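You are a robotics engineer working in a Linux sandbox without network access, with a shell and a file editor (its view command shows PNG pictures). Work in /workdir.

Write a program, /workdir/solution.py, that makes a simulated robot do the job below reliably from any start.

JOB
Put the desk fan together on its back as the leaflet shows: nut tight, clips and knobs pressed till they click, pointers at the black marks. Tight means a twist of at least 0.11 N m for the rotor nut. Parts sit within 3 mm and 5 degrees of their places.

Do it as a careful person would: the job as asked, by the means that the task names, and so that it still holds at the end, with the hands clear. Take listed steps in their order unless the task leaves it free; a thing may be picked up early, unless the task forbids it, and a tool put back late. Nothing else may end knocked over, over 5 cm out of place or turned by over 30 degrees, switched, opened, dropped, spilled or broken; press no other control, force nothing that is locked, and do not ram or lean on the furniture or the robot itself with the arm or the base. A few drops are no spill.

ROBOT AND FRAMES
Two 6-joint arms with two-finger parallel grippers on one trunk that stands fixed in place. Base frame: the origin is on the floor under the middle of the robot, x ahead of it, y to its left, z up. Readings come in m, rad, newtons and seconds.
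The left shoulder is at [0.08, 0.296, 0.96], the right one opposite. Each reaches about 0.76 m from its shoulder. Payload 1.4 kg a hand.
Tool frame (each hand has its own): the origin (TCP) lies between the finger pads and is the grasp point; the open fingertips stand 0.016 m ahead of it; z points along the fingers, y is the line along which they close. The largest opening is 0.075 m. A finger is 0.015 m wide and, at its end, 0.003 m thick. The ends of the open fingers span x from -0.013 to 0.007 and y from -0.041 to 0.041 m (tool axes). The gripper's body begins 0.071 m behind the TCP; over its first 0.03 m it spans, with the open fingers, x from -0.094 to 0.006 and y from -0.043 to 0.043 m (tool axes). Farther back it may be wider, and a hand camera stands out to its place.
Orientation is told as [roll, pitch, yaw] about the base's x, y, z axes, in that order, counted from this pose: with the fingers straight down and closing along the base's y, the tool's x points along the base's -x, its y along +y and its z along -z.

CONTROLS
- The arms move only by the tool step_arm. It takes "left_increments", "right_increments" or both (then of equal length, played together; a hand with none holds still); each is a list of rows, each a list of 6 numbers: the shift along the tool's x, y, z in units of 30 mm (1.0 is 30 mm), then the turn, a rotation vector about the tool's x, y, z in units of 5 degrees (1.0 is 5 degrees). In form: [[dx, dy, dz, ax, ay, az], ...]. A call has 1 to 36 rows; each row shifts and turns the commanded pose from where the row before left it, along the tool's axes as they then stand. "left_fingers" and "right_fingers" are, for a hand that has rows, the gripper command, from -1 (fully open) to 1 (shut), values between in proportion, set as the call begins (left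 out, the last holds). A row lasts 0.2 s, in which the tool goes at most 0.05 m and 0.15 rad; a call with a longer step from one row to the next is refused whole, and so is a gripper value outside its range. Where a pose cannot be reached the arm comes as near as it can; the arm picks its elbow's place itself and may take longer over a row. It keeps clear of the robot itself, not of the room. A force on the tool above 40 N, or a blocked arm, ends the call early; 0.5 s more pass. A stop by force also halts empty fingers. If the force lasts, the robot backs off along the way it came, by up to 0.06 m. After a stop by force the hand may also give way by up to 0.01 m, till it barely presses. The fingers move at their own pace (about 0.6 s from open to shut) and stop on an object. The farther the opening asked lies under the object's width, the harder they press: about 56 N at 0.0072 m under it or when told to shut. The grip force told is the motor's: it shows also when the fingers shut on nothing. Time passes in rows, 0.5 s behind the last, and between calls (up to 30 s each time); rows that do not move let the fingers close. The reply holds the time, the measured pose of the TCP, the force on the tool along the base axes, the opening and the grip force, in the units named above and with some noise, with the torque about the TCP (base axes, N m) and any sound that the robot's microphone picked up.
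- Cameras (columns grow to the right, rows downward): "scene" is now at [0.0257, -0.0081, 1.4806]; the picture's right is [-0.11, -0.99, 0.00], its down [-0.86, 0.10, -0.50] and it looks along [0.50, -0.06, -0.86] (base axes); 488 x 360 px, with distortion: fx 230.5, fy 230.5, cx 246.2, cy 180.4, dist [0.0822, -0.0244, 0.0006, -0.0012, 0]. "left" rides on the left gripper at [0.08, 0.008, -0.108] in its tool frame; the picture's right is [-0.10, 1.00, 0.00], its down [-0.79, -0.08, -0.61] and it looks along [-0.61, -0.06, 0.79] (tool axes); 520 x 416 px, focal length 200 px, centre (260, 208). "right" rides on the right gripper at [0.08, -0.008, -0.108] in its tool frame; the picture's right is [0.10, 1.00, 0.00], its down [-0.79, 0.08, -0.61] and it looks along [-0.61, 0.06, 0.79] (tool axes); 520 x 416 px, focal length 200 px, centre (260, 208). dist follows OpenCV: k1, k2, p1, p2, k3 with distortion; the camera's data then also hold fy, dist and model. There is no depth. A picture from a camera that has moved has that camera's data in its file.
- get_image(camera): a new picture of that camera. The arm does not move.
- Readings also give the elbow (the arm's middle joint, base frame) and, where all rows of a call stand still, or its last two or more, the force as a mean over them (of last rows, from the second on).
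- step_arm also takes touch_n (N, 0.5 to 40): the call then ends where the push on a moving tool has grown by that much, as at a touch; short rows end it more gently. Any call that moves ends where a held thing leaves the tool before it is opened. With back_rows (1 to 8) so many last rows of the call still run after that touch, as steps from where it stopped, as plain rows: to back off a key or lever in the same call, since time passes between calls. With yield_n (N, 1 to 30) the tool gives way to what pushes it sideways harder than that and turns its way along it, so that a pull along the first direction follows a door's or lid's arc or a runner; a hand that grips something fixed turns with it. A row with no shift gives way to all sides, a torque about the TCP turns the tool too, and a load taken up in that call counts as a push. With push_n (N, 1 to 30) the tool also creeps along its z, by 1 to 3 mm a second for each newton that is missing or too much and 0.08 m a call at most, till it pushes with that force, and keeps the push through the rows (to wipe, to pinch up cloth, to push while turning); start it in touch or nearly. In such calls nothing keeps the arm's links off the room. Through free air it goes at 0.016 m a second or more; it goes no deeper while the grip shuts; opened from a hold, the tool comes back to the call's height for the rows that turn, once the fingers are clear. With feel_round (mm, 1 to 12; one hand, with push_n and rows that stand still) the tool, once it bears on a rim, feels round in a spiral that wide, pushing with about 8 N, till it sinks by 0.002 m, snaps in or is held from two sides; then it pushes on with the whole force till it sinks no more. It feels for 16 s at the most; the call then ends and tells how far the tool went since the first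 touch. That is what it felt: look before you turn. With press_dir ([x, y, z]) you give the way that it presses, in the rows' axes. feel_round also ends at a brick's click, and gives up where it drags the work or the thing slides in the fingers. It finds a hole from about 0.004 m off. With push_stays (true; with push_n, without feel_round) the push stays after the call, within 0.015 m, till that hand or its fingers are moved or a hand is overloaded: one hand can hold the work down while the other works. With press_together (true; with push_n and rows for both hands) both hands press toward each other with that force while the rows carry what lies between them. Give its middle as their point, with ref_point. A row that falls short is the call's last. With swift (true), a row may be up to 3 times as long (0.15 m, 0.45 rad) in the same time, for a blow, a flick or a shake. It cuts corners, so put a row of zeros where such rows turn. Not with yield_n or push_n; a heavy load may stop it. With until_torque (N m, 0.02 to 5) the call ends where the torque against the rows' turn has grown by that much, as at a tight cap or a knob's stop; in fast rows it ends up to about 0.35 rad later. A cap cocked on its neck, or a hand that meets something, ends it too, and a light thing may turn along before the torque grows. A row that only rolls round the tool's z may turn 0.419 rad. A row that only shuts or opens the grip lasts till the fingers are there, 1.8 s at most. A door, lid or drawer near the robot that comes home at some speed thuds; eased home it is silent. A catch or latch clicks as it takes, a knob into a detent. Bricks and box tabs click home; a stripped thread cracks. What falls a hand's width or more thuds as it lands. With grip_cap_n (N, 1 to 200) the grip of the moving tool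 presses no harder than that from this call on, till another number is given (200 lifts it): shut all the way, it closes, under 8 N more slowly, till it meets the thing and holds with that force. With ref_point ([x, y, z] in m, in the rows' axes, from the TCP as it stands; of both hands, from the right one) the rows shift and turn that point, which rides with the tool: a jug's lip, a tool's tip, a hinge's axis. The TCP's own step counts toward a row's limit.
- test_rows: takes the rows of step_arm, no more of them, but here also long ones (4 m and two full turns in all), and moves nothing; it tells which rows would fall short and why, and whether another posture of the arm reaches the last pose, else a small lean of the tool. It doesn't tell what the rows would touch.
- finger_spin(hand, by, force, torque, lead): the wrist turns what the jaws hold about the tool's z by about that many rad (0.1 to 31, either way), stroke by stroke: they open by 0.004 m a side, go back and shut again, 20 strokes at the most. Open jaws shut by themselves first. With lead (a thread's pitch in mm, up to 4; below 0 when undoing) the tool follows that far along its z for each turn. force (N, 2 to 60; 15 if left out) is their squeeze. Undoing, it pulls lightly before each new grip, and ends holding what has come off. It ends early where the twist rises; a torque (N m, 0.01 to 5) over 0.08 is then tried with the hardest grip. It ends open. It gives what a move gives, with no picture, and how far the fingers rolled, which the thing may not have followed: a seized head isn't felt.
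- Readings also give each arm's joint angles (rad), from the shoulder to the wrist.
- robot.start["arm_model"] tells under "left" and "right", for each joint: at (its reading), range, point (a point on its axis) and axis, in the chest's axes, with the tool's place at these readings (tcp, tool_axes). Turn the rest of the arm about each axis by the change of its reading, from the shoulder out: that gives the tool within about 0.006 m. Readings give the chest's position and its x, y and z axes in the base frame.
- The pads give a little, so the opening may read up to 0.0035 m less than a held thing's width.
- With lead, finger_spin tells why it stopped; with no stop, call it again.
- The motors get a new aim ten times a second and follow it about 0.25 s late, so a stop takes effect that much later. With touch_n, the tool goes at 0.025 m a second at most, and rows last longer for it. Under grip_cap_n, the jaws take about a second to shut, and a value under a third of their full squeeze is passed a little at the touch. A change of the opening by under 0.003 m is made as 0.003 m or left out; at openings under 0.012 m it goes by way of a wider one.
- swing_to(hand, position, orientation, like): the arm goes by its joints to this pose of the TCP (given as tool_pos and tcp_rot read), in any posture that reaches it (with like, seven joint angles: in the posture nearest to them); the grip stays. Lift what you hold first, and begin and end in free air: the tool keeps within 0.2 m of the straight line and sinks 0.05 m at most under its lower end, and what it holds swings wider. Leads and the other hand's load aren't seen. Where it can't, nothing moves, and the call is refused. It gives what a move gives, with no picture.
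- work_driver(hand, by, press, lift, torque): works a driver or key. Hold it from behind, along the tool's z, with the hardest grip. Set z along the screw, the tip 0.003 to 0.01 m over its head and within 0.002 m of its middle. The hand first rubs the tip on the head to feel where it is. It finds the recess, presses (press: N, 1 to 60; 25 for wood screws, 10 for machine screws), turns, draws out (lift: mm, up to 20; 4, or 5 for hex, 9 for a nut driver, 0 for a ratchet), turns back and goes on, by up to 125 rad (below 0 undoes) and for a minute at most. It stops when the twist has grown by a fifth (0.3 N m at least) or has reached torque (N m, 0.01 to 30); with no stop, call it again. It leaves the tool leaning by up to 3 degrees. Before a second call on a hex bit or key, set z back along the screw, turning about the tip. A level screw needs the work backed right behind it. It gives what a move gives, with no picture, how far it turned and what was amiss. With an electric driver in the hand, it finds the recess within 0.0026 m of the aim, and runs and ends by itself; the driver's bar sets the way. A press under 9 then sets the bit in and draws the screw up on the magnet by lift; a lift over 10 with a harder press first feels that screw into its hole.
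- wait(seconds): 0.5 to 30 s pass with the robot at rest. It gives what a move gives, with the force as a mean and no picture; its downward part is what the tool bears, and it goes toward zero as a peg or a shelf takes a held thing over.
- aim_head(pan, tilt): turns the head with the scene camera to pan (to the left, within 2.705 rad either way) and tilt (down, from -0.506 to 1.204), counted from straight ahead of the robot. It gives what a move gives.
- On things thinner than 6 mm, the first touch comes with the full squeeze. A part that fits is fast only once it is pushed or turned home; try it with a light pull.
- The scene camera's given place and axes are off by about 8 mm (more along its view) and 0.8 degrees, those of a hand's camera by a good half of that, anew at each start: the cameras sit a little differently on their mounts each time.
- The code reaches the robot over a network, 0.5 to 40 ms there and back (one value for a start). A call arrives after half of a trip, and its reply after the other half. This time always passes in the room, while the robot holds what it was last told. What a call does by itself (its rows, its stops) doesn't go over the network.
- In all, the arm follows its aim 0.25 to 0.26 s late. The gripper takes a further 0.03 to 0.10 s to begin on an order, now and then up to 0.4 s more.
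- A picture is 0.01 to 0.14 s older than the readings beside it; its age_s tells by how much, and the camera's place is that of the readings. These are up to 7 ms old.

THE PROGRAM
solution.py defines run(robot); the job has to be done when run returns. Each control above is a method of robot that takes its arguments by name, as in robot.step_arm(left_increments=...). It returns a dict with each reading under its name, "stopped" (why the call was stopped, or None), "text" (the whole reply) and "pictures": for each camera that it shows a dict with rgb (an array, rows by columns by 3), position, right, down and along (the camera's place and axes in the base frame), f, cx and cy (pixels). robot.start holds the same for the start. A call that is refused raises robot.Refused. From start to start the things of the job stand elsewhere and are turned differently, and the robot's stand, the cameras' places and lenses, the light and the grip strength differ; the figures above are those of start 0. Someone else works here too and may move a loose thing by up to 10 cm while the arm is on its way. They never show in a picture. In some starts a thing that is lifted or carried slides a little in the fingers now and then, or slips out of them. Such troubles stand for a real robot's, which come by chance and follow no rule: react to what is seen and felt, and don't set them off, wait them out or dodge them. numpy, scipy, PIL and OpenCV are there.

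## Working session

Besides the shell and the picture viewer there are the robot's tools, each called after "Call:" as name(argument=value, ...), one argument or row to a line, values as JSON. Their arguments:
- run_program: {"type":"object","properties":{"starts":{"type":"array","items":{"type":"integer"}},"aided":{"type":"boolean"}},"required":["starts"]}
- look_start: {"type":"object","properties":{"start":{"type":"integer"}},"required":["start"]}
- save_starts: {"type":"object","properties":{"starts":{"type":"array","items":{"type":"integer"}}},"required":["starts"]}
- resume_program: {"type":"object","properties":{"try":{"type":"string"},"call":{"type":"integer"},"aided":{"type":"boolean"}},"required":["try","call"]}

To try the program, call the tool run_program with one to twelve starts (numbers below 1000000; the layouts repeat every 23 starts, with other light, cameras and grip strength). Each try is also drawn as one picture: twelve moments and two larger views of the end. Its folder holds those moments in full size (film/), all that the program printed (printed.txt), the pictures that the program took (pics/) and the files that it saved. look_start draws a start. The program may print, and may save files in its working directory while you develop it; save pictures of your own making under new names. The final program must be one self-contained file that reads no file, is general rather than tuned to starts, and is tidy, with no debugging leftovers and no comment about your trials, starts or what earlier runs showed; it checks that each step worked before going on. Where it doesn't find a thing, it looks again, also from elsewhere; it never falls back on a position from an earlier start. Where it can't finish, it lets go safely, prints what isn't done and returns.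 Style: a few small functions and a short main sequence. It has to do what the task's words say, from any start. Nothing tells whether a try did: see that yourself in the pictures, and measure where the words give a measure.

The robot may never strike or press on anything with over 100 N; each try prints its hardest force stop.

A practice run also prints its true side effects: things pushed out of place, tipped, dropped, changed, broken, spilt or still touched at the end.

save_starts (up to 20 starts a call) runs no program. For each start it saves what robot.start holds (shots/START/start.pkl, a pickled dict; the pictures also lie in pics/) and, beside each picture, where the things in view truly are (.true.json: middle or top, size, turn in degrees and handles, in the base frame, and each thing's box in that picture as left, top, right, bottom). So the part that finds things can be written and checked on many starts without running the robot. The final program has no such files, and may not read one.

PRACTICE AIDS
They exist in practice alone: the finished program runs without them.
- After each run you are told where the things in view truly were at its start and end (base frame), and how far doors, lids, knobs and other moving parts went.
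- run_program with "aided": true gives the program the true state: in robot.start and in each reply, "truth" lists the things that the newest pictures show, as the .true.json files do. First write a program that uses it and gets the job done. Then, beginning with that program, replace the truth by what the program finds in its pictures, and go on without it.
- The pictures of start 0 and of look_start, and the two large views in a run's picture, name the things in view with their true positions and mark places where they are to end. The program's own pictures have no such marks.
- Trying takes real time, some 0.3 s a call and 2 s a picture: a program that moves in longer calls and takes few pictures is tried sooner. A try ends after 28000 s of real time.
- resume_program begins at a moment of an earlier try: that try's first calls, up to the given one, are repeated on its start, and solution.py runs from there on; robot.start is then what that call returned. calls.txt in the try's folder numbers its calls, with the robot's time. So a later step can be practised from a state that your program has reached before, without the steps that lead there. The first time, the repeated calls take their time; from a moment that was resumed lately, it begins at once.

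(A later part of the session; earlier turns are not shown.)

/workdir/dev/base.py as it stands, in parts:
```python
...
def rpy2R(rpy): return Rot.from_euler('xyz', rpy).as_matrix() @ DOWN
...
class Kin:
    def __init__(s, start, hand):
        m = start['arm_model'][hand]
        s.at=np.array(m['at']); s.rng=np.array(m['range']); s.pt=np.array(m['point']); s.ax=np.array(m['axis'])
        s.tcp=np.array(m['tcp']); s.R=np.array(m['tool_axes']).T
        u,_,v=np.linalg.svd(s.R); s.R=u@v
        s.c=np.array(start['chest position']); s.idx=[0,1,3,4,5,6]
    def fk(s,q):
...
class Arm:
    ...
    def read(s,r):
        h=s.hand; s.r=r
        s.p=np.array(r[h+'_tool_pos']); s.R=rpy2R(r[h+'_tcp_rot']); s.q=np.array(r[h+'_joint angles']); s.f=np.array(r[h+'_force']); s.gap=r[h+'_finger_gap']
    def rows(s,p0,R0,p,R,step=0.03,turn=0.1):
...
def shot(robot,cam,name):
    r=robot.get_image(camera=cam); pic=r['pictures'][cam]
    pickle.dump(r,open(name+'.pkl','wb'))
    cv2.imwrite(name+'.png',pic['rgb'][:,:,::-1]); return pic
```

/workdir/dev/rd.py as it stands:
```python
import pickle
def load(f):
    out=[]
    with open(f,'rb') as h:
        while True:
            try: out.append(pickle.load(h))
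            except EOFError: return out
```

View /workdir/v/a.png

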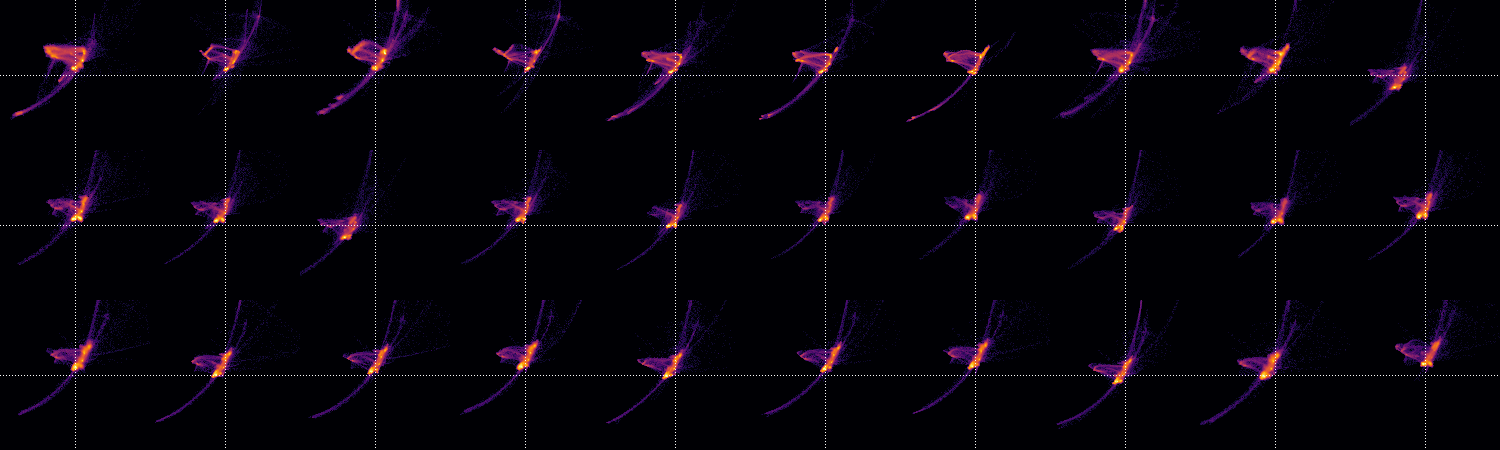

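View /workdir/v/b.png

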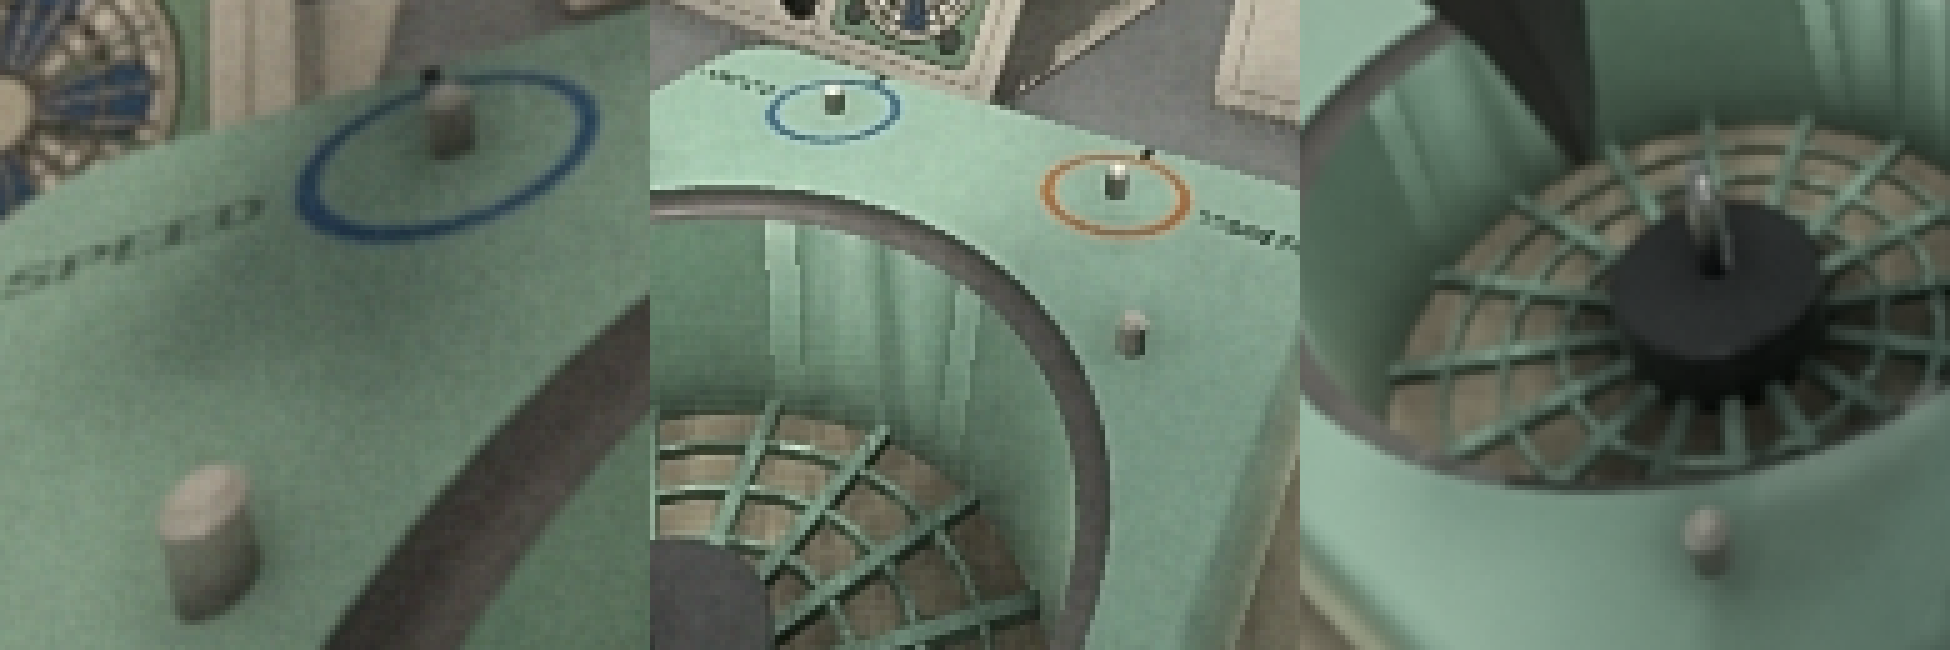

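```bash
cd /workdir; cat > dev/vis.py <<'E'
UP = np.array([0.0, 0.0, 1.0])
def pose(R=None, p=(0, 0, 0)):
    T = np.eye(4)
    if R is not None: T[:3, :3] = R
    T[:3, 3] = p
    return T
def rotz(a): return Rot.from_rotvec([0, 0, a]).as_matrix()
def apply(T, P): return np.asarray(P) @ T[:3, :3].T + T[:3, 3]
def nudge(x): return pose(Rot.from_rotvec(x[3:]).as_matrix(), x[:3])
def twist(T): return np.r_[T[:3, 3], Rot.from_matrix(T[:3, :3]).as_rotvec()]
inv = np.linalg.inv

def chroma(img):
    a = np.log(cv2.GaussianBlur(img, (0, 0), 1.0).clip(1))
    return a[..., 0] - a[..., 1], a[..., 2] - a[..., 1], a[..., 1]
def white_balance(rgb):
    u, v, y = chroma(rgb.astype(np.float32))
    ok = y > np.log(55)
    H = np.histogram2d(u[ok], v[ok], 140, [[-0.7, 0.7]] * 2)[0].astype(np.float32)
    H = np.log(cv2.GaussianBlur(H, (0, 0), 2.0) + 0.5)
    S = H + np.roll(H, (-9, 19), (0, 1)) + np.roll(H, (28, 13), (0, 1))
    i, j = np.unravel_index(S.argmax(), S.shape)
    return np.exp([0.695 - i / 100, 0, 0.695 - j / 100]).astype(np.float32)

class View:
    def __init__(s, pic, gains=None):
        s.gains = white_balance(pic['rgb']) if gains is None else gains
        s.img = pic['rgb'].astype(np.float32) * s.gains
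        s.f = np.array([pic['f'], pic.get('fy', pic['f'])]); s.c = np.array([pic['cx'], pic['cy']]) - 0.5
        s.told = pose(Rot.from_matrix(np.array([pic['right'], pic['down'], pic['along']]).T).as_matrix(), pic['position'])
        s.free = np.ones(s.img.shape[:2], np.float32)
    def project(s, X): return X[..., :2] / np.maximum(X[..., 2:], 1e-3) * s.f + s.c
def lookup(img, uv, border=0):
    shape = uv.shape[:-1]
    m = uv.reshape(shape[0], -1, 2).astype(np.float32)
    out = cv2.remap(img, m, None, cv2.INTER_LINEAR, borderMode=cv2.BORDER_CONSTANT, borderValue=border)
    return out.reshape(shape + img.shape[2:])

MINT = np.array([-0.7, 1.0, -0.3]); LIGHT = np.array([0.3, 0.4, 0.3])
def circle(c, r, n):
    a = (np.arange(n) + 0.5) * 2 * np.pi / n
    N = np.c_[np.cos(a), np.sin(a), 0 * a]
    return np.asarray(c) + r * N, N
def edge(P, N, w, ridge=False, T=None):
    "points, outward direction, tangent, colour weight (inside minus outside), ridge flag"
    T = np.cross(UP, N) if T is None else T
    return np.c_[P, N, T, np.tile(w, (len(P), 1)), np.full(len(P), ridge)]
def silhouette(P, N, profile, eye, w):
    "outline of an upright prism; profile = [(inset, z)]"
    Q = np.stack([P - N * a + UP * z for a, z in profile], 1)
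    d = Q - eye
    out = np.einsum('ijk,ik->ij', d, N)
    k = np.arctan2(out, -d[..., 2]).argmax(1)
    return edge(Q[np.arange(len(P)), k], N, w)
def flanks(c, r, z0, z1, eye, w, n=3):
    d = eye[:2] - np.asarray(c)[:2]; L = max(np.hypot(*d), r * 1.01)
    out = []
    for sg in (1, -1):
        a = np.arctan2(d[1], d[0]) + sg * np.arccos(r / L)
        N = np.tile([np.cos(a), np.sin(a), 0], (n, 1))
        z = z0 + (z1 - z0) * (np.arange(n) + 0.5) / n
        out.append(edge(np.r_[c[:2], 0] + r * N + z[:, None] * UP, N, w, T=np.tile(UP, (n, 1))))
    return np.vstack(out)
def peg(c, r, z0, z1, eye, w, n=12, m=3):
    P, N = circle((c[0], c[1], 0), r, n)
    return np.vstack([silhouette(P, N, [(0, z0), (0, z1)], eye, w), flanks(c, r, z0, z1, eye, w, m)])
def rounded_box(x0, x1, y0, y1, r, n=24):
    P, N = [], []
    cs = np.array([[x1 - r, y1 - r, 0], [x0 + r, y1 - r, 0], [x0 + r, y0 + r, 0], [x1 - r, y0 + r, 0]])
    for i in range(4):
        for a in (i + (np.arange(4) + 0.5) / 4) * np.pi / 2:
            N.append([np.cos(a), np.sin(a), 0]); P.append(cs[i] + r * np.array(N[-1]))
        a = (i + 1) * np.pi / 2
        for t in (np.arange(n) + 0.5) / n:
            N.append([np.cos(a), np.sin(a), 0]); P.append(cs[i] * (1 - t) + cs[(i + 1) % 4] * t + r * np.array(N[-1]))
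    return np.array(P), np.array(N)

def measure(view, T, E, reach):
    X = apply(T, E[:, :3]); uv = view.project(X)
    t = view.project(X + 1e-4 * E[:, 6:9] @ T[:3, :3].T) - uv
    o = view.project(X + 1e-4 * E[:, 3:6] @ T[:3, :3].T) - uv
    t /= np.linalg.norm(t, axis=1, keepdims=True) + 1e-12
    n = np.c_[t[:, 1], -t[:, 0]]; n *= np.where((n * o).sum(1) < 0, -1, 1)[:, None]
    s = np.arange(-reach - 3, reach + 3.01, 0.5)
    pts = uv[:, None] + s[:, None] * n[:, None]
    prof = sum(lookup(view.img, pts + k * t[:, None]) for k in (-1, 0, 1)) / 3
    f = np.einsum('ijk,ik->ij', prof, E[:, 9:12])
    x = np.arange(-6, 7) / 2.0
    g = np.exp(-x * x / 1.6); step = -x * g / np.abs(x * g).sum() * 2
    g = np.exp(-x * x / 2.4); line = g * (1 - x * x / 1.2); line -= line.mean(); line /= line.clip(0).sum()
    W = np.lib.stride_tricks.sliding_window_view(f, 13, axis=1)
    r = np.where(E[:, 12:13] > 0, W @ line, W @ step)
    clear = np.lib.stride_tricks.sliding_window_view(lookup(view.free, pts), 13, axis=1).min(2) > 0.99
    s = s[6:-6]
    k = (r * clear * np.exp(-0.5 * (s / reach) ** 2)).argmax(1).clip(1, len(s) - 2); i = np.arange(len(E))
    a, b, c = r[i, k - 1], r[i, k], r[i, k + 1]
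    d = s[k] + 0.5 * ((a - c) / np.minimum(2 * (a - 2 * b + c), -1e-6)).clip(-1, 1)
    seen = (X[:, 2] > 0.02) & clear[:, len(s) // 2]
    good = seen & clear[i, k] & (b > 4) & (b >= a - 0.1 * b) & (b >= c - 0.1 * b)
    return uv + d[:, None] * n, n, good, seen, b

def fit(view, T, model, sigma, reaches=(10, 6, 3, 2), prior=None):
    "refine T (thing -> camera); sigma: prior spread of the twist in the thing's frame"
    prior = T if prior is None else prior
    info = np.diag(1 / np.asarray(sigma, float) ** 2)
    for reach in reaches:
        E = model(inv(T)[:3, 3])
        uv, n, good, seen, b = measure(view, T, E, reach)
        P, uv, n = E[good, :3], uv[good], n[good]
        w0 = np.minimum(b[good] / 12, 1) ** 2
        for it in range(6):
            X = apply(T, P); res = ((view.project(X) - uv) * n).sum(1)
            g = np.c_[n * view.f, -(n * view.f * X[:, :2]).sum(1) / X[:, 2]] / X[:, 2:] @ T[:3, :3]
            J = np.c_[g, np.cross(P, g)]
            c = max(0.5, reach / 2 * 0.7 ** it)
            w = w0 / (1 + (res / c) ** 2) ** 2 / max(c, 0.7) ** 2
            H = J.T @ (J * w[:, None]) + info
            T = T @ nudge(-np.linalg.solve(H, J.T @ (w * res) + info @ twist(inv(prior) @ T)))
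    inl = np.abs(res) < 1.0
    return T, dict(H=H, n=int(inl.sum()), seen=int(seen.sum()), rms=np.sqrt(np.mean(res[inl] ** 2)) if inl.any() else 9, P=P, uv=uv, nrm=n, res=res, good=good, w0=w0)
def draw(view, T, E, q=None, S=2, im=None):
    if im is None: im = cv2.resize(view.img.clip(0, 255).astype(np.uint8)[:, :, ::-1], None, fx=S, fy=S, interpolation=cv2.INTER_CUBIC)
    X = apply(T, E[:, :3]); X = X[X[:, 2] > 0.02]
    for p in view.project(X):
        if np.abs(p).max() < 2000: cv2.circle(im, tuple(np.round((p + 0.5) * S - 0.5).astype(int).tolist()), 1, (0, 0, 255), -1)
    if q:
        for p, r in zip(q['uv'], q['res']): cv2.circle(im, tuple(np.round((p + 0.5) * S - 0.5).astype(int).tolist()), 1, (255, 0, 0) if abs(r) < 1 else (0, 255, 255), -1)
    return im
E
cat > dev/cal1.py <<'E'
exec(open('/workdir/dev/base.py').read()); exec(open('/workdir/dev/vis.py').read())
import sys,glob; sys.path.insert(0,'/workdir/dev')
from rd import load
np.set_printoptions(linewidth=200,suppress=True)
G=dict(top=0.070,seat=0.0875,kx=0.125,ky=0.045,ring=0.018,px=0.07,pr=0.003,ph=0.006,x0=-0.1,x1=0.15,cr=0.02,bev=0.003,kr=0.003,kh=0.006,z0=0.0)
def case_model(eye,G=G):
    z=G['top']; E=[edge(*circle((0,0,z),G['seat'],120),-MINT*0.7-LIGHT*0.3)]
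    E.append(edge(*circle((G['kx'],G['ky'],z),G['ring'],28),np.array([-.3,-.4,.3]),True))
    E.append(edge(*circle((G['kx'],-G['ky'],z),G['ring'],28),-MINT*0.7,True))
    P,N=rounded_box(G['x0'],G['x1'],-.1,.1,G['cr']); b=G['bev']
    E.append(silhouette(P,N,[(0,G['z0']),(0,z-b),(b*.29,z-b*.29),(b,z)],eye,MINT))
    for a in(-1,1):
        for c in(-1,1): E.append(peg((a*G['px'],c*G['px']),G['pr'],z,z+G['ph'],eye,-MINT,8,2))
    for c in(-1,1): E.append(peg((G['kx'],c*G['ky']),G['kr'],z,z+G['kh'],eye,-MINT,8,2))
    return np.vstack(E)
def mask_fingers(v):
    y=cv2.GaussianBlur(v.img.max(2),(0,0),1.2); dark=(y<0.33*np.percentile(y[:280],90)).astype(np.uint8)
    dark=cv2.morphologyEx(dark,cv2.MORPH_OPEN,np.ones((3,3)))
    n,l=cv2.connectedComponents(dark); ids=np.unique(l[270:330,150:370]); m=np.isin(l,ids[ids>0]); m[:150]=0
    v.free=1-cv2.dilate(m.astype(np.float32),np.ones((3,3)))
def coarse(v,T,sig,rng=np.random.default_rng(0)):
    u,w,y=chroma(v.img); mint=np.exp(-((u+.28)**2+(w+.14)**2)/2/.09**2)*2-1
    mint=(mint*v.free).astype(np.float32)
    eye=inv(T)[:3,3]; E=case_model(eye)[np.r_[0:120:2,176:288]]
    X=apply(T,E[:,:3]);uv=v.project(X)
    t=v.project(X+1e-4*E[:,6:9]@T[:3,:3].T)-uv;o=v.project(X+1e-4*E[:,3:6]@T[:3,:3].T)-uv
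    t/=np.linalg.norm(t,axis=1,keepdims=True);n=np.c_[t[:,1],-t[:,0]];n*=np.sign((n*o).sum(1))[:,None]*np.sign(E[:,10:11])
    ok=X[:,2]>0.04;X=X[ok];n=n[ok]; piv=np.array([0,-0.03,0.13])
    mean=np.zeros(6);C=np.diag(np.array(sig)**2)
    for blur in (5,5,4,4,3,3,2,2,1.5,1.5):
        M=cv2.GaussianBlur(mint,(0,0),blur)
        x=rng.multivariate_normal(mean,C,500)
        Y=np.einsum('kij,nj->kni',Rot.from_rotvec(x[:,3:]).as_matrix(),X-piv)+piv+x[:,None,:3]
        p=v.project(Y); sc=(lookup(M,p-n*blur)-lookup(M,p+n*blur)).clip(0).sum(1)-0.5*((x/sig)**2).sum(1)
        b=x[np.argsort(-sc)[:30]]; C=0.7*((b-mean).T@(b-mean))/30+0.3*C*0.5; mean=b.mean(0)
    return pose(None,piv)@nudge(mean)@pose(None,-piv)@T
def views():
    for f in ['case0','case1','case2']:
        r=pickle.load(open(f'runs/003_start0/{f}.pkl','rb')); yield 's0'+f,r,0.05
    for f in sorted(glob.glob('runs/004_start2/[lr]*.pkl')):
        if f[-6:-4] in('01','07','12'): continue
        yield 's2'+f[16:-4],pickle.load(open(f,'rb')),0.0
if __name__=='__main__':
    ims=[];out=[]
    for name,r,yc in views():
        h=list(r['pictures'])[0]; v=View(r['pictures'][h]); mask_fingers(v)
        W=pose(None,(0.57,yc,0.748)); T0=inv(v.told)@W
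        t0=time.time(); T=coarse(v,T0,np.r_[[.008]*3,[.06]*3]); t1=time.time()
        T,q=fit(v,T,case_model,[.05]*3+[.3]*3)
        tool=pose(rpy2R(r[h+'_tcp_rot']),r[h+'_tool_pos']); true=W@inv(T)@inv(v.told)@tool
        print(name,v.gains.round(2),q['n'],q['seen'],q['rms'].round(2),'tcp err',((true[:3,3]-tool[:3,3])*1000).round(1),'rot(tool)',np.degrees(twist(inv(tool)@true)[3:]).round(1),round(t1-t0,2),round(time.time()-t1,2))
        ims.append(draw(v,T,case_model(inv(T)[:3,3]),q,S=1)[:290][::-1,::-1]); out.append((name,v,T))
    pickle.dump([(n,T) for n,v,T in out],open('/tmp/T.pkl','wb'))
    ims+=[ims[0]*0]*3
    cv2.imwrite('v/a.png',np.vstack([np.hstack(ims[i:i+4]) for i in range(0,24,4)]))
E
python3 dev/cal1.py
```

```text
Traceback (most recent call last):
  File "/workdir/dev/cal1.py", line 50, in <module>
    tool=pose(rpy2R(r[h+'_tcp_rot']),r[h+'_tool_pos']); true=W@inv(T)@inv(v.told)@tool
                    ~^^^^^^^^^^^^^^
KeyError: 'left_tcp_rot'
```

```bash
cd /workdir; python3 - <<'E'
exec(open('/workdir/dev/base.py').read()); exec(open('/workdir/dev/vis.py').read())
r=pickle.load(open('runs/003_start0/case0.pkl','rb')); print({k:v for k,v in r.items() if k!='pictures'}, {k:v for k,v in r['pictures']['left'].items() if k!='rgb'})
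for h in ('left','right'):
  M=[]
  for s in range(20):
    st=pickle.load(open(f'shots/{s}/start.pkl','rb'))
    M.append(twist(inv(pose(rpy2R(st[h+'_tcp_rot']),st[h+'_tool_pos']))@View(st['pictures'][h]).told))
  print(np.mean(M,0).round(4),np.std(M,0).round(4)); print(nudge(np.mean(M,0)).round(4))
E
```

```text
{'stopped': None, 'text': 'taken', 'taken': ''} {'position': array([0.5041, 0.112 , 0.9882]), 'right': array([0.4545, 0.8873, 0.0786]), 'down': array([ 0.044 , -0.1106,  0.993 ]), 'along': array([ 0.8897, -0.4478, -0.0892]), 'f': 200.5, 'cx': 260.0, 'cy': 208.0, 'age_s': 0.112}
[ 0.0798  0.0077 -0.1083 -0.4966 -0.5478  1.6014] [0.0006 0.0006 0.0003 0.0014 0.001  0.0009]
[[-9.740e-02 -7.868e-01 -6.095e-01  7.980e-02]
 [ 9.952e-01 -7.690e-02 -5.980e-02  7.700e-03]
 [ 2.000e-04 -6.124e-01  7.906e-01 -1.083e-01]
 [ 0.000e+00  0.000e+00  0.000e+00  1.000e+00]]
[ 0.0799 -0.008  -0.1078 -0.5337 -0.4842  1.4154] [0.0009 0.0009 0.0004 0.0009 0.001  0.0012]
[[ 9.750e-02 -7.868e-01 -6.095e-01  7.990e-02]
 [ 9.952e-01  7.710e-02  5.960e-02 -8.000e-03]
 [ 1.000e-04 -6.124e-01  7.905e-01 -1.078e-01]
 [ 0.000e+00  0.000e+00  0.000e+00  1.000e+00]]
```

```bash
cd /workdir; cat >> dev/vis.py <<'E'
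MOUNT = {'left': pose(Rot.from_rotvec([-0.4966, -0.5478, 1.6014]).as_matrix(), (0.08, 0.008, -0.108)),
         'right': pose(Rot.from_rotvec([-0.5337, -0.4842, 1.4154]).as_matrix(), (0.08, -0.008, -0.108))}
E
sed -i "s/tool=pose(rpy2R(r\[h+'_tcp_rot'\]),r\[h+'_tool_pos'\]);/tool=v.told@inv(MOUNT[h]);/" dev/cal1.py; python3 dev/cal1.py
```

```text
s0case0 [0.95 1.   1.08] 138 191 0.43 tcp err [ -2.6  -3.7 -11. ] rot(tool) [-3.6  3.3  1. ] 0.1 0.02
s0case1 [0.94 1.   1.09] 13 147 0.38 tcp err [ 4.  -5.4  8.6] rot(tool) [2.1 4.9 1.1] 0.06 0.02
s0case2 [0.95 1.   1.09] 31 246 0.29 tcp err [-12.4   6.4  -3.9] rot(tool) [ -2.6 -10.1   5.8] 0.09 0.02
s2left00 [1.   1.   1.04] 294 338 0.39 tcp err [ -3.5   6.9 -10. ] rot(tool) [-2.4  2.6  5.2] 0.1 0.02
s2left02 [0.99 1.   1.05] 224 276 0.41 tcp err [-0.8  1.6 -9.4] rot(tool) [-2.2  2.7  5.3] 0.1 0.02
s2left03 [0.99 1.   1.04] 312 341 0.44 tcp err [-0.4  5.  -7.2] rot(tool) [-2.7  2.   5.6] 0.1 0.02
s2left04 [1.   1.   1.03] 264 311 0.41 tcp err [ 0.8  6.6 -7.2] rot(tool) [-3.   2.3  5.2] 0.1 0.02
s2left05 [1.   1.   1.03] 263 282 0.43 tcp err [ 0.8  3.9 -7.2] rot(tool) [-2.1  3.3  5.1] 0.11 0.02
s2left06 [1.   1.   1.03] 236 255 0.42 tcp err [-0.7  4.5 -1.9] rot(tool) [-2.8  2.7  5.3] 0.1 0.03
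s2left08 [0.99 1.   1.03] 133 186 0.39 tcp err [ 3.1  0.7 -0.9] rot(tool) [-0.5  3.7  4.6] 0.11 0.02
s2left09 [1.   1.   1.03] 185 247 0.35 tcp err [ 3.4  1.5 -4. ] rot(tool) [0.2 3.6 5.1] 0.1 0.02
s2left10 [1.03 1.   1.02] 104 317 0.43 tcp err [ -1.5   2.4 -15.9] rot(tool) [ 0.6 -0.8  2.8] 0.13 0.02
s2left11 [1.   1.   1.04] 242 285 0.39 tcp err [-1.1  4.6 -6.3] rot(tool) [-2.2  2.6  5.3] 0.1 0.02
s2right00 [0.98 1.   1.07] 284 314 0.39 tcp err [ -2.9  -2.  -11. ] rot(tool) [1.7 2.2 2. ] 0.12 0.03
s2right02 [0.98 1.   1.07] 237 275 0.42 tcp err [ -1.2   1.5 -11.6] rot(tool) [1.4 2.4 1.9] 0.1 0.02
s2right03 [0.98 1.   1.07] 313 335 0.41 tcp err [-0.1 -2.  -9.9] rot(tool) [1.8 1.9 1.5] 0.1 0.02
s2right04 [1.   1.   1.05] 241 279 0.35 tcp err [-1.3 -3.8 -9.7] rot(tool) [1.8 2.1 1.9] 0.1 0.02
s2right05 [1.   1.   1.05] 241 288 0.43 tcp err [-3.3 -1.5 -9.4] rot(tool) [1.1 2.7 2.1] 0.12 0.02
s2right06 [1.   1.   1.05] 238 255 0.43 tcp err [-2.6 -2.5 -4.6] rot(tool) [1.6 2.5 1.6] 0.1 0.02
s2right08 [0.99 1.   1.04] 151 199 0.47 tcp err [-4.5 -2.9 -3.7] rot(tool) [-0.7  2.2  2.5] 0.1 0.02
s2right09 [1.   1.   1.05] 178 198 0.33 tcp err [-4.5 -5.4 -2.3] rot(tool) [-0.7  2.6  2.1] 0.1 0.02
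s2right10 [1.   1.   1.06] 91 338 0.37 tcp err [ -7.5 -13.   -2.6] rot(tool) [ 1.6 -2.   1.2] 0.1 0.02
s2right11 [1.01 1.   1.04] 247 298 0.35 tcp err [-1.  -1.1 -8.5] rot(tool) [1.2 2.3 1.8] 0.1 0.02
```

View /workdir/v/a.png

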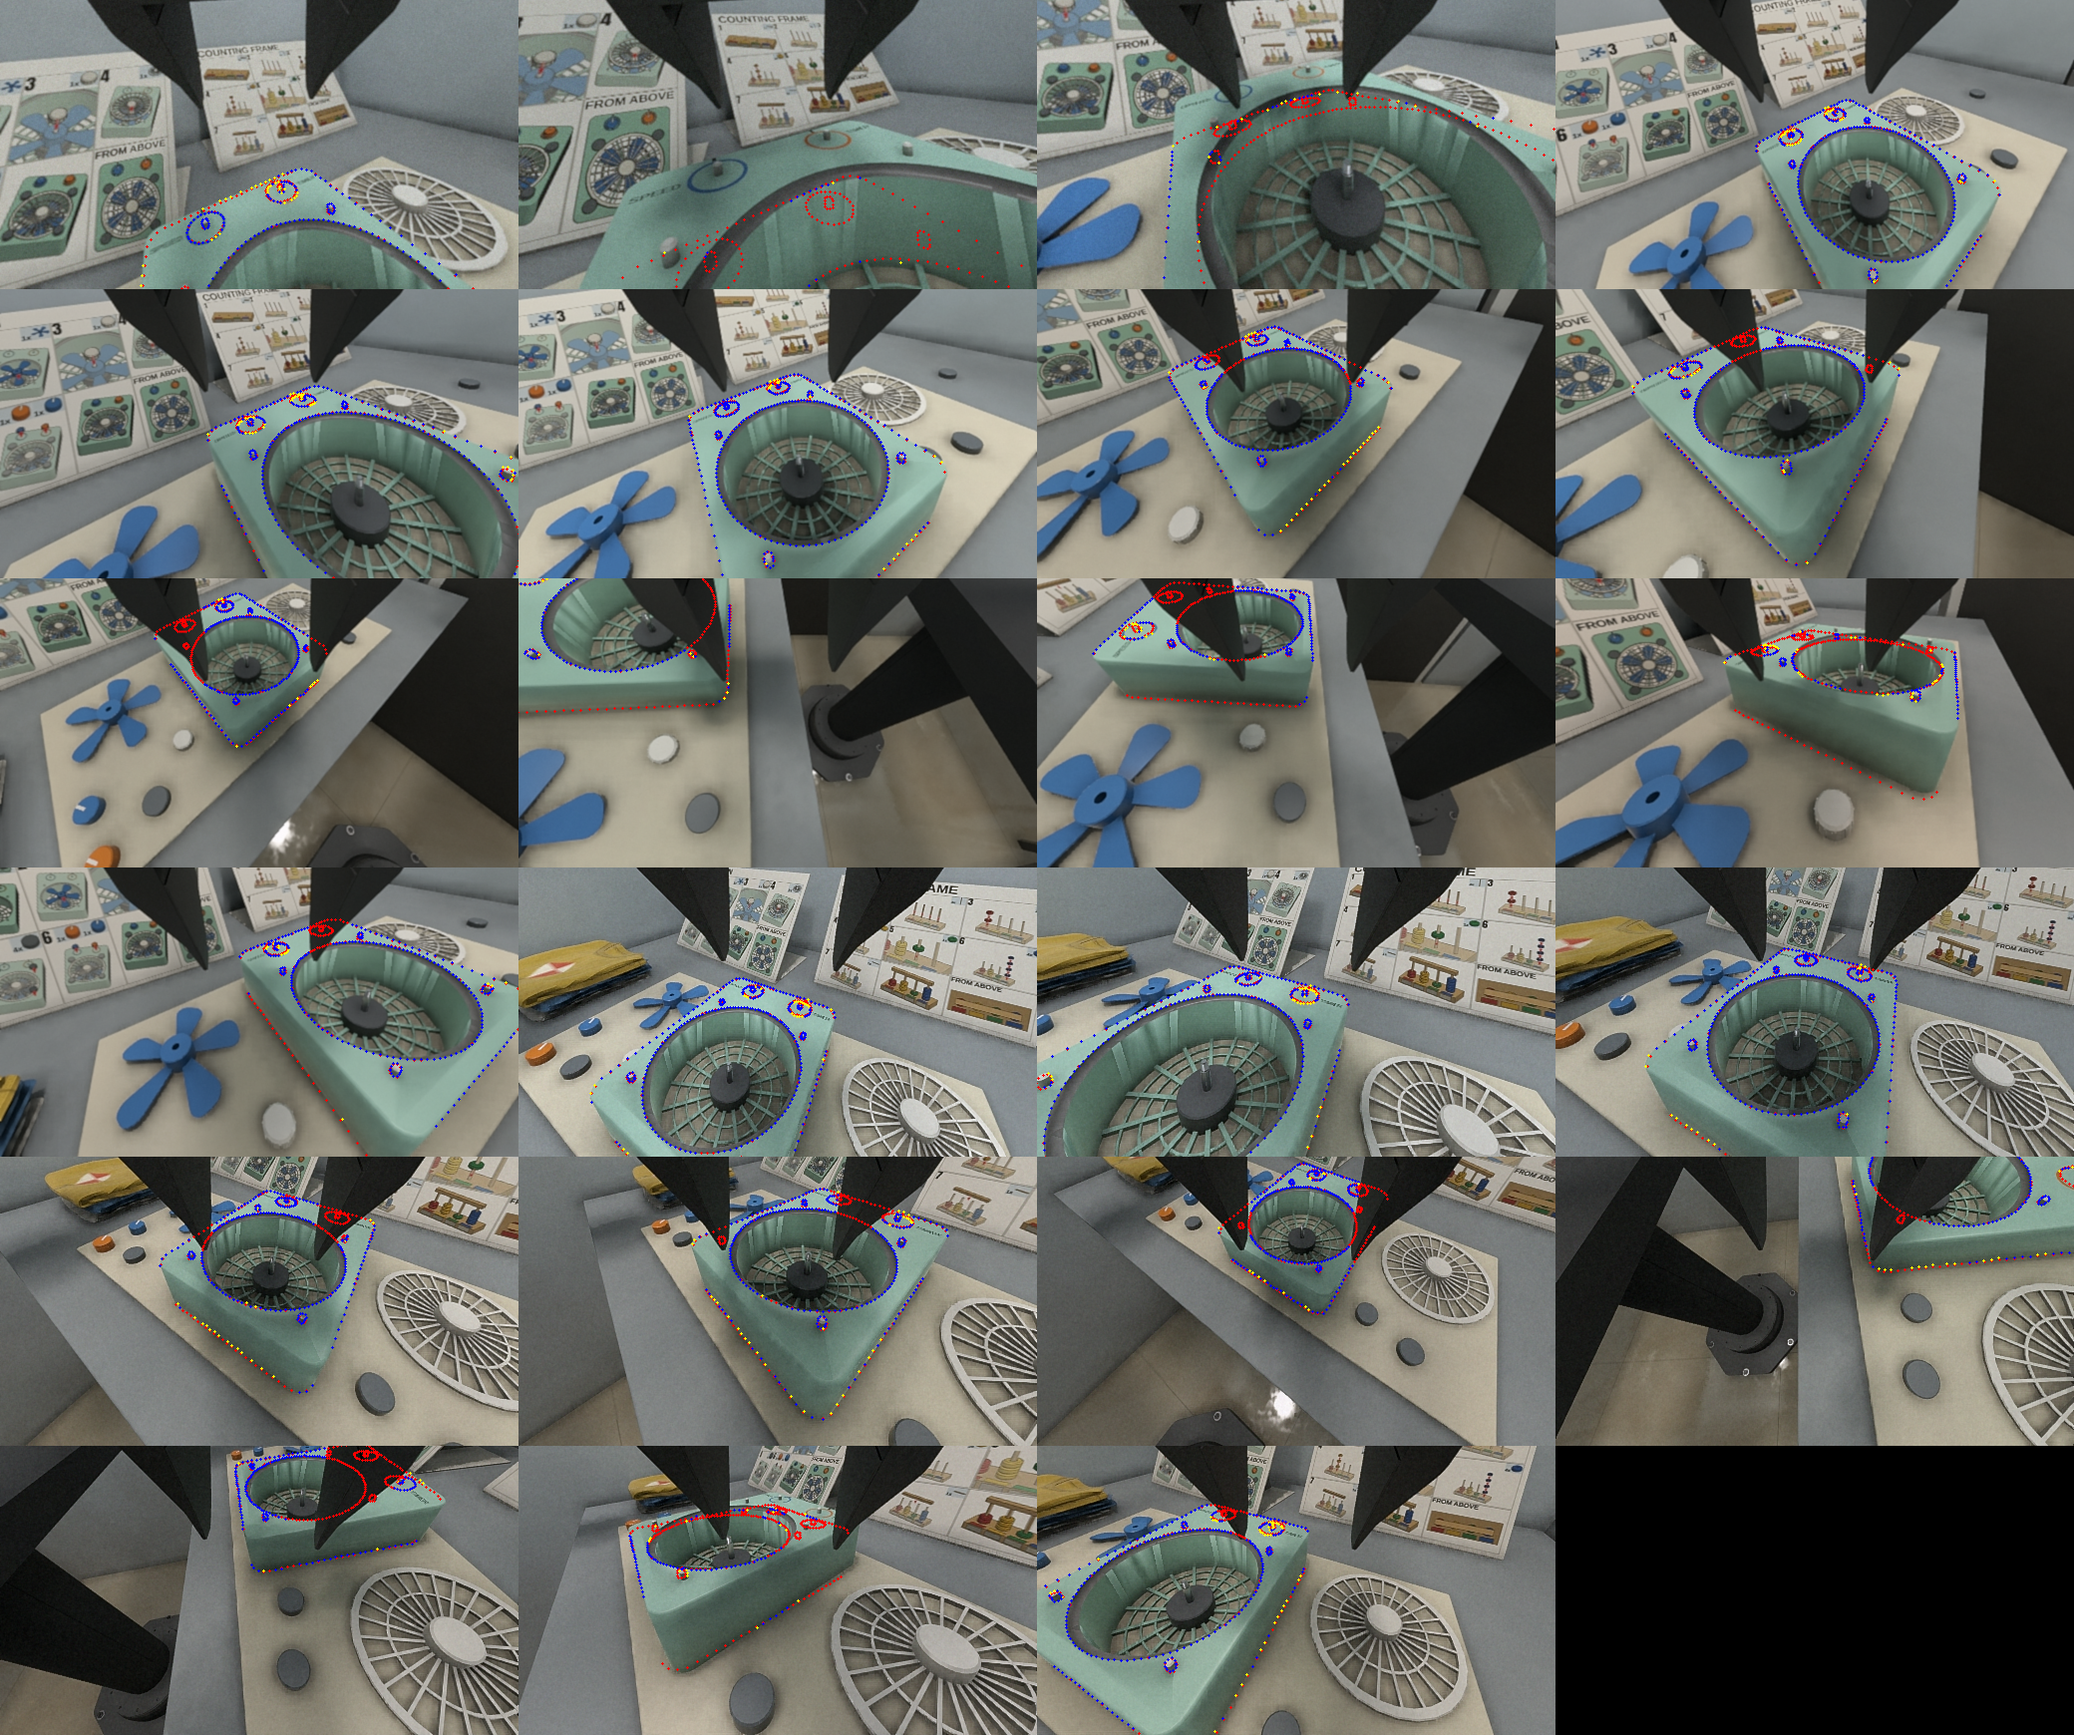

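```bash
cd /workdir; cat > dev/cal2.py <<'E'
exec(open('/workdir/dev/cal1.py').read().split("if __name__")[0])
Ts=dict(pickle.load(open('/tmp/T.pkl','rb')))
V=[]
for name,r,yc in views():
    h=list(r['pictures'])[0]; v=View(r['pictures'][h]); mask_fingers(v); T=Ts[name]
    ref={'s0case1':'s0case0','s0case2':'s0case0','s2left10':'s2left09','s2right10':'s2right09'}.get(name)
    v.name=name;v.W=pose(None,(0.57,yc,0.748))
    if ref:
        o=[x for x in V if x[0].name==ref][0]; T=o[1]@inv(o[0].W)@o[0].told@inv(v.told)@v.W
        T=coarse(v,T,np.r_[[.004]*3,[.02]*3])
    V.append([v,T])
keys=list(G)
for rnd in range(5):
    A=np.eye(len(keys))*1/0.005**2;B=np.zeros(len(keys))
    for x in V:
        v=x[0]; T,q=fit(v,x[1],case_model,[.05]*3+[.3]*3,reaches=(6,3,2)); x[1]=T
        eye=inv(T)[:3,3]; good=q['good']
        def res(T,g): return ((v.project(apply(T,case_model(eye,g)[good,:3]))-q['uv'])*q['nrm']).sum(1)
        r0=res(T,G); w=q['w0']/(1+(r0/0.8)**2)**2/0.4**2
        Jp=np.array([(res(T@nudge(np.eye(6)[i]*1e-6),G)-r0)/1e-6 for i in range(6)]).T
        Jg=np.array([(res(T,{**G,k:G[k]+1e-6})-r0)/1e-6 for k in keys]).T
        Hp=Jp.T@(Jp*w[:,None]);C=Jg.T@(Jp*w[:,None])
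        A+=Jg.T@(Jg*w[:,None])-C@np.linalg.solve(Hp,C.T); B+=Jg.T@(w*r0)-C@np.linalg.solve(Hp,Jp.T@(w*r0))
        if rnd==4: print(v.name,q['n'],q['seen'],q['rms'].round(2))
    A[-1,-1]+=1e12
    d=-np.linalg.solve(A,B)
    for k,x in zip(keys,d): G[k]+=x
    print({k:round(float(x)*1000,2) for k,x in G.items()})
print(np.sqrt(np.diag(inv(A)))*1000)
pickle.dump((G,[(v.name,T) for v,T in V]),open('/tmp/G.pkl','wb'))
E
python3 dev/cal2.py
```

```text
{'top': 67.24, 'seat': 87.61, 'kx': 122.94, 'ky': 45.07, 'ring': 17.72, 'px': 70.07, 'pr': 2.74, 'ph': 6.93, 'x0': -99.92, 'x1': 150.24, 'cr': 17.87, 'bev': 1.61, 'kr': 2.58, 'kh': 7.32, 'z0': 0.0}
{'top': 66.62, 'seat': 87.62, 'kx': 122.6, 'ky': 45.07, 'ring': 17.75, 'px': 70.09, 'pr': 2.69, 'ph': 7.17, 'x0': -99.94, 'x1': 150.21, 'cr': 17.23, 'bev': 1.42, 'kr': 2.62, 'kh': 7.45, 'z0': 0.0}
{'top': 66.41, 'seat': 87.63, 'kx': 122.54, 'ky': 45.08, 'ring': 17.75, 'px': 70.1, 'pr': 2.67, 'ph': 7.25, 'x0': -99.95, 'x1': 150.18, 'cr': 17.03, 'bev': 1.37, 'kr': 2.65, 'kh': 7.43, 'z0': 0.0}
{'top': 66.33, 'seat': 87.63, 'kx': 122.53, 'ky': 45.08, 'ring': 17.75, 'px': 70.1, 'pr': 2.67, 'ph': 7.27, 'x0': -99.94, 'x1': 150.18, 'cr': 16.99, 'bev': 1.36, 'kr': 2.67, 'kh': 7.43, 'z0': 0.0}
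s0case0 191 194 0.22
s0case1 23 205 0.45
s0case2 200 210 0.25
s2left00 332 338 0.24
s2left02 267 276 0.23
s2left03 332 340 0.23
s2left04 304 312 0.28
s2left05 279 281 0.27
s2left06 244 253 0.27
s2left08 160 186 0.22
s2left09 218 246 0.26
s2left10 251 316 0.3
s2left11 263 284 0.22
s2right00 311 314 0.2
s2right02 269 275 0.24
s2right03 332 337 0.22
s2right04 271 282 0.26
s2right05 280 292 0.26
s2right06 249 255 0.26
s2right08 197 200 0.27
s2right09 193 197 0.29
s2right10 305 333 0.33
s2right11 292 299 0.23
{'top': 66.31, 'seat': 87.63, 'kx': 122.53, 'ky': 45.08, 'ring': 17.75, 'px': 70.1, 'pr': 2.67, 'ph': 7.28, 'x0': -99.94, 'x1': 150.18, 'cr': 16.98, 'bev': 1.36, 'kr': 2.67, 'kh': 7.43, 'z0': 0.0}
[0.20447448 0.04182734 0.07664951 0.03920912 0.02932076 0.03849706 0.02454465 0.05968259 0.05014752 0.1027149  0.1832126  0.11478287 0.05320383 0.13967944 0.001     ]
```

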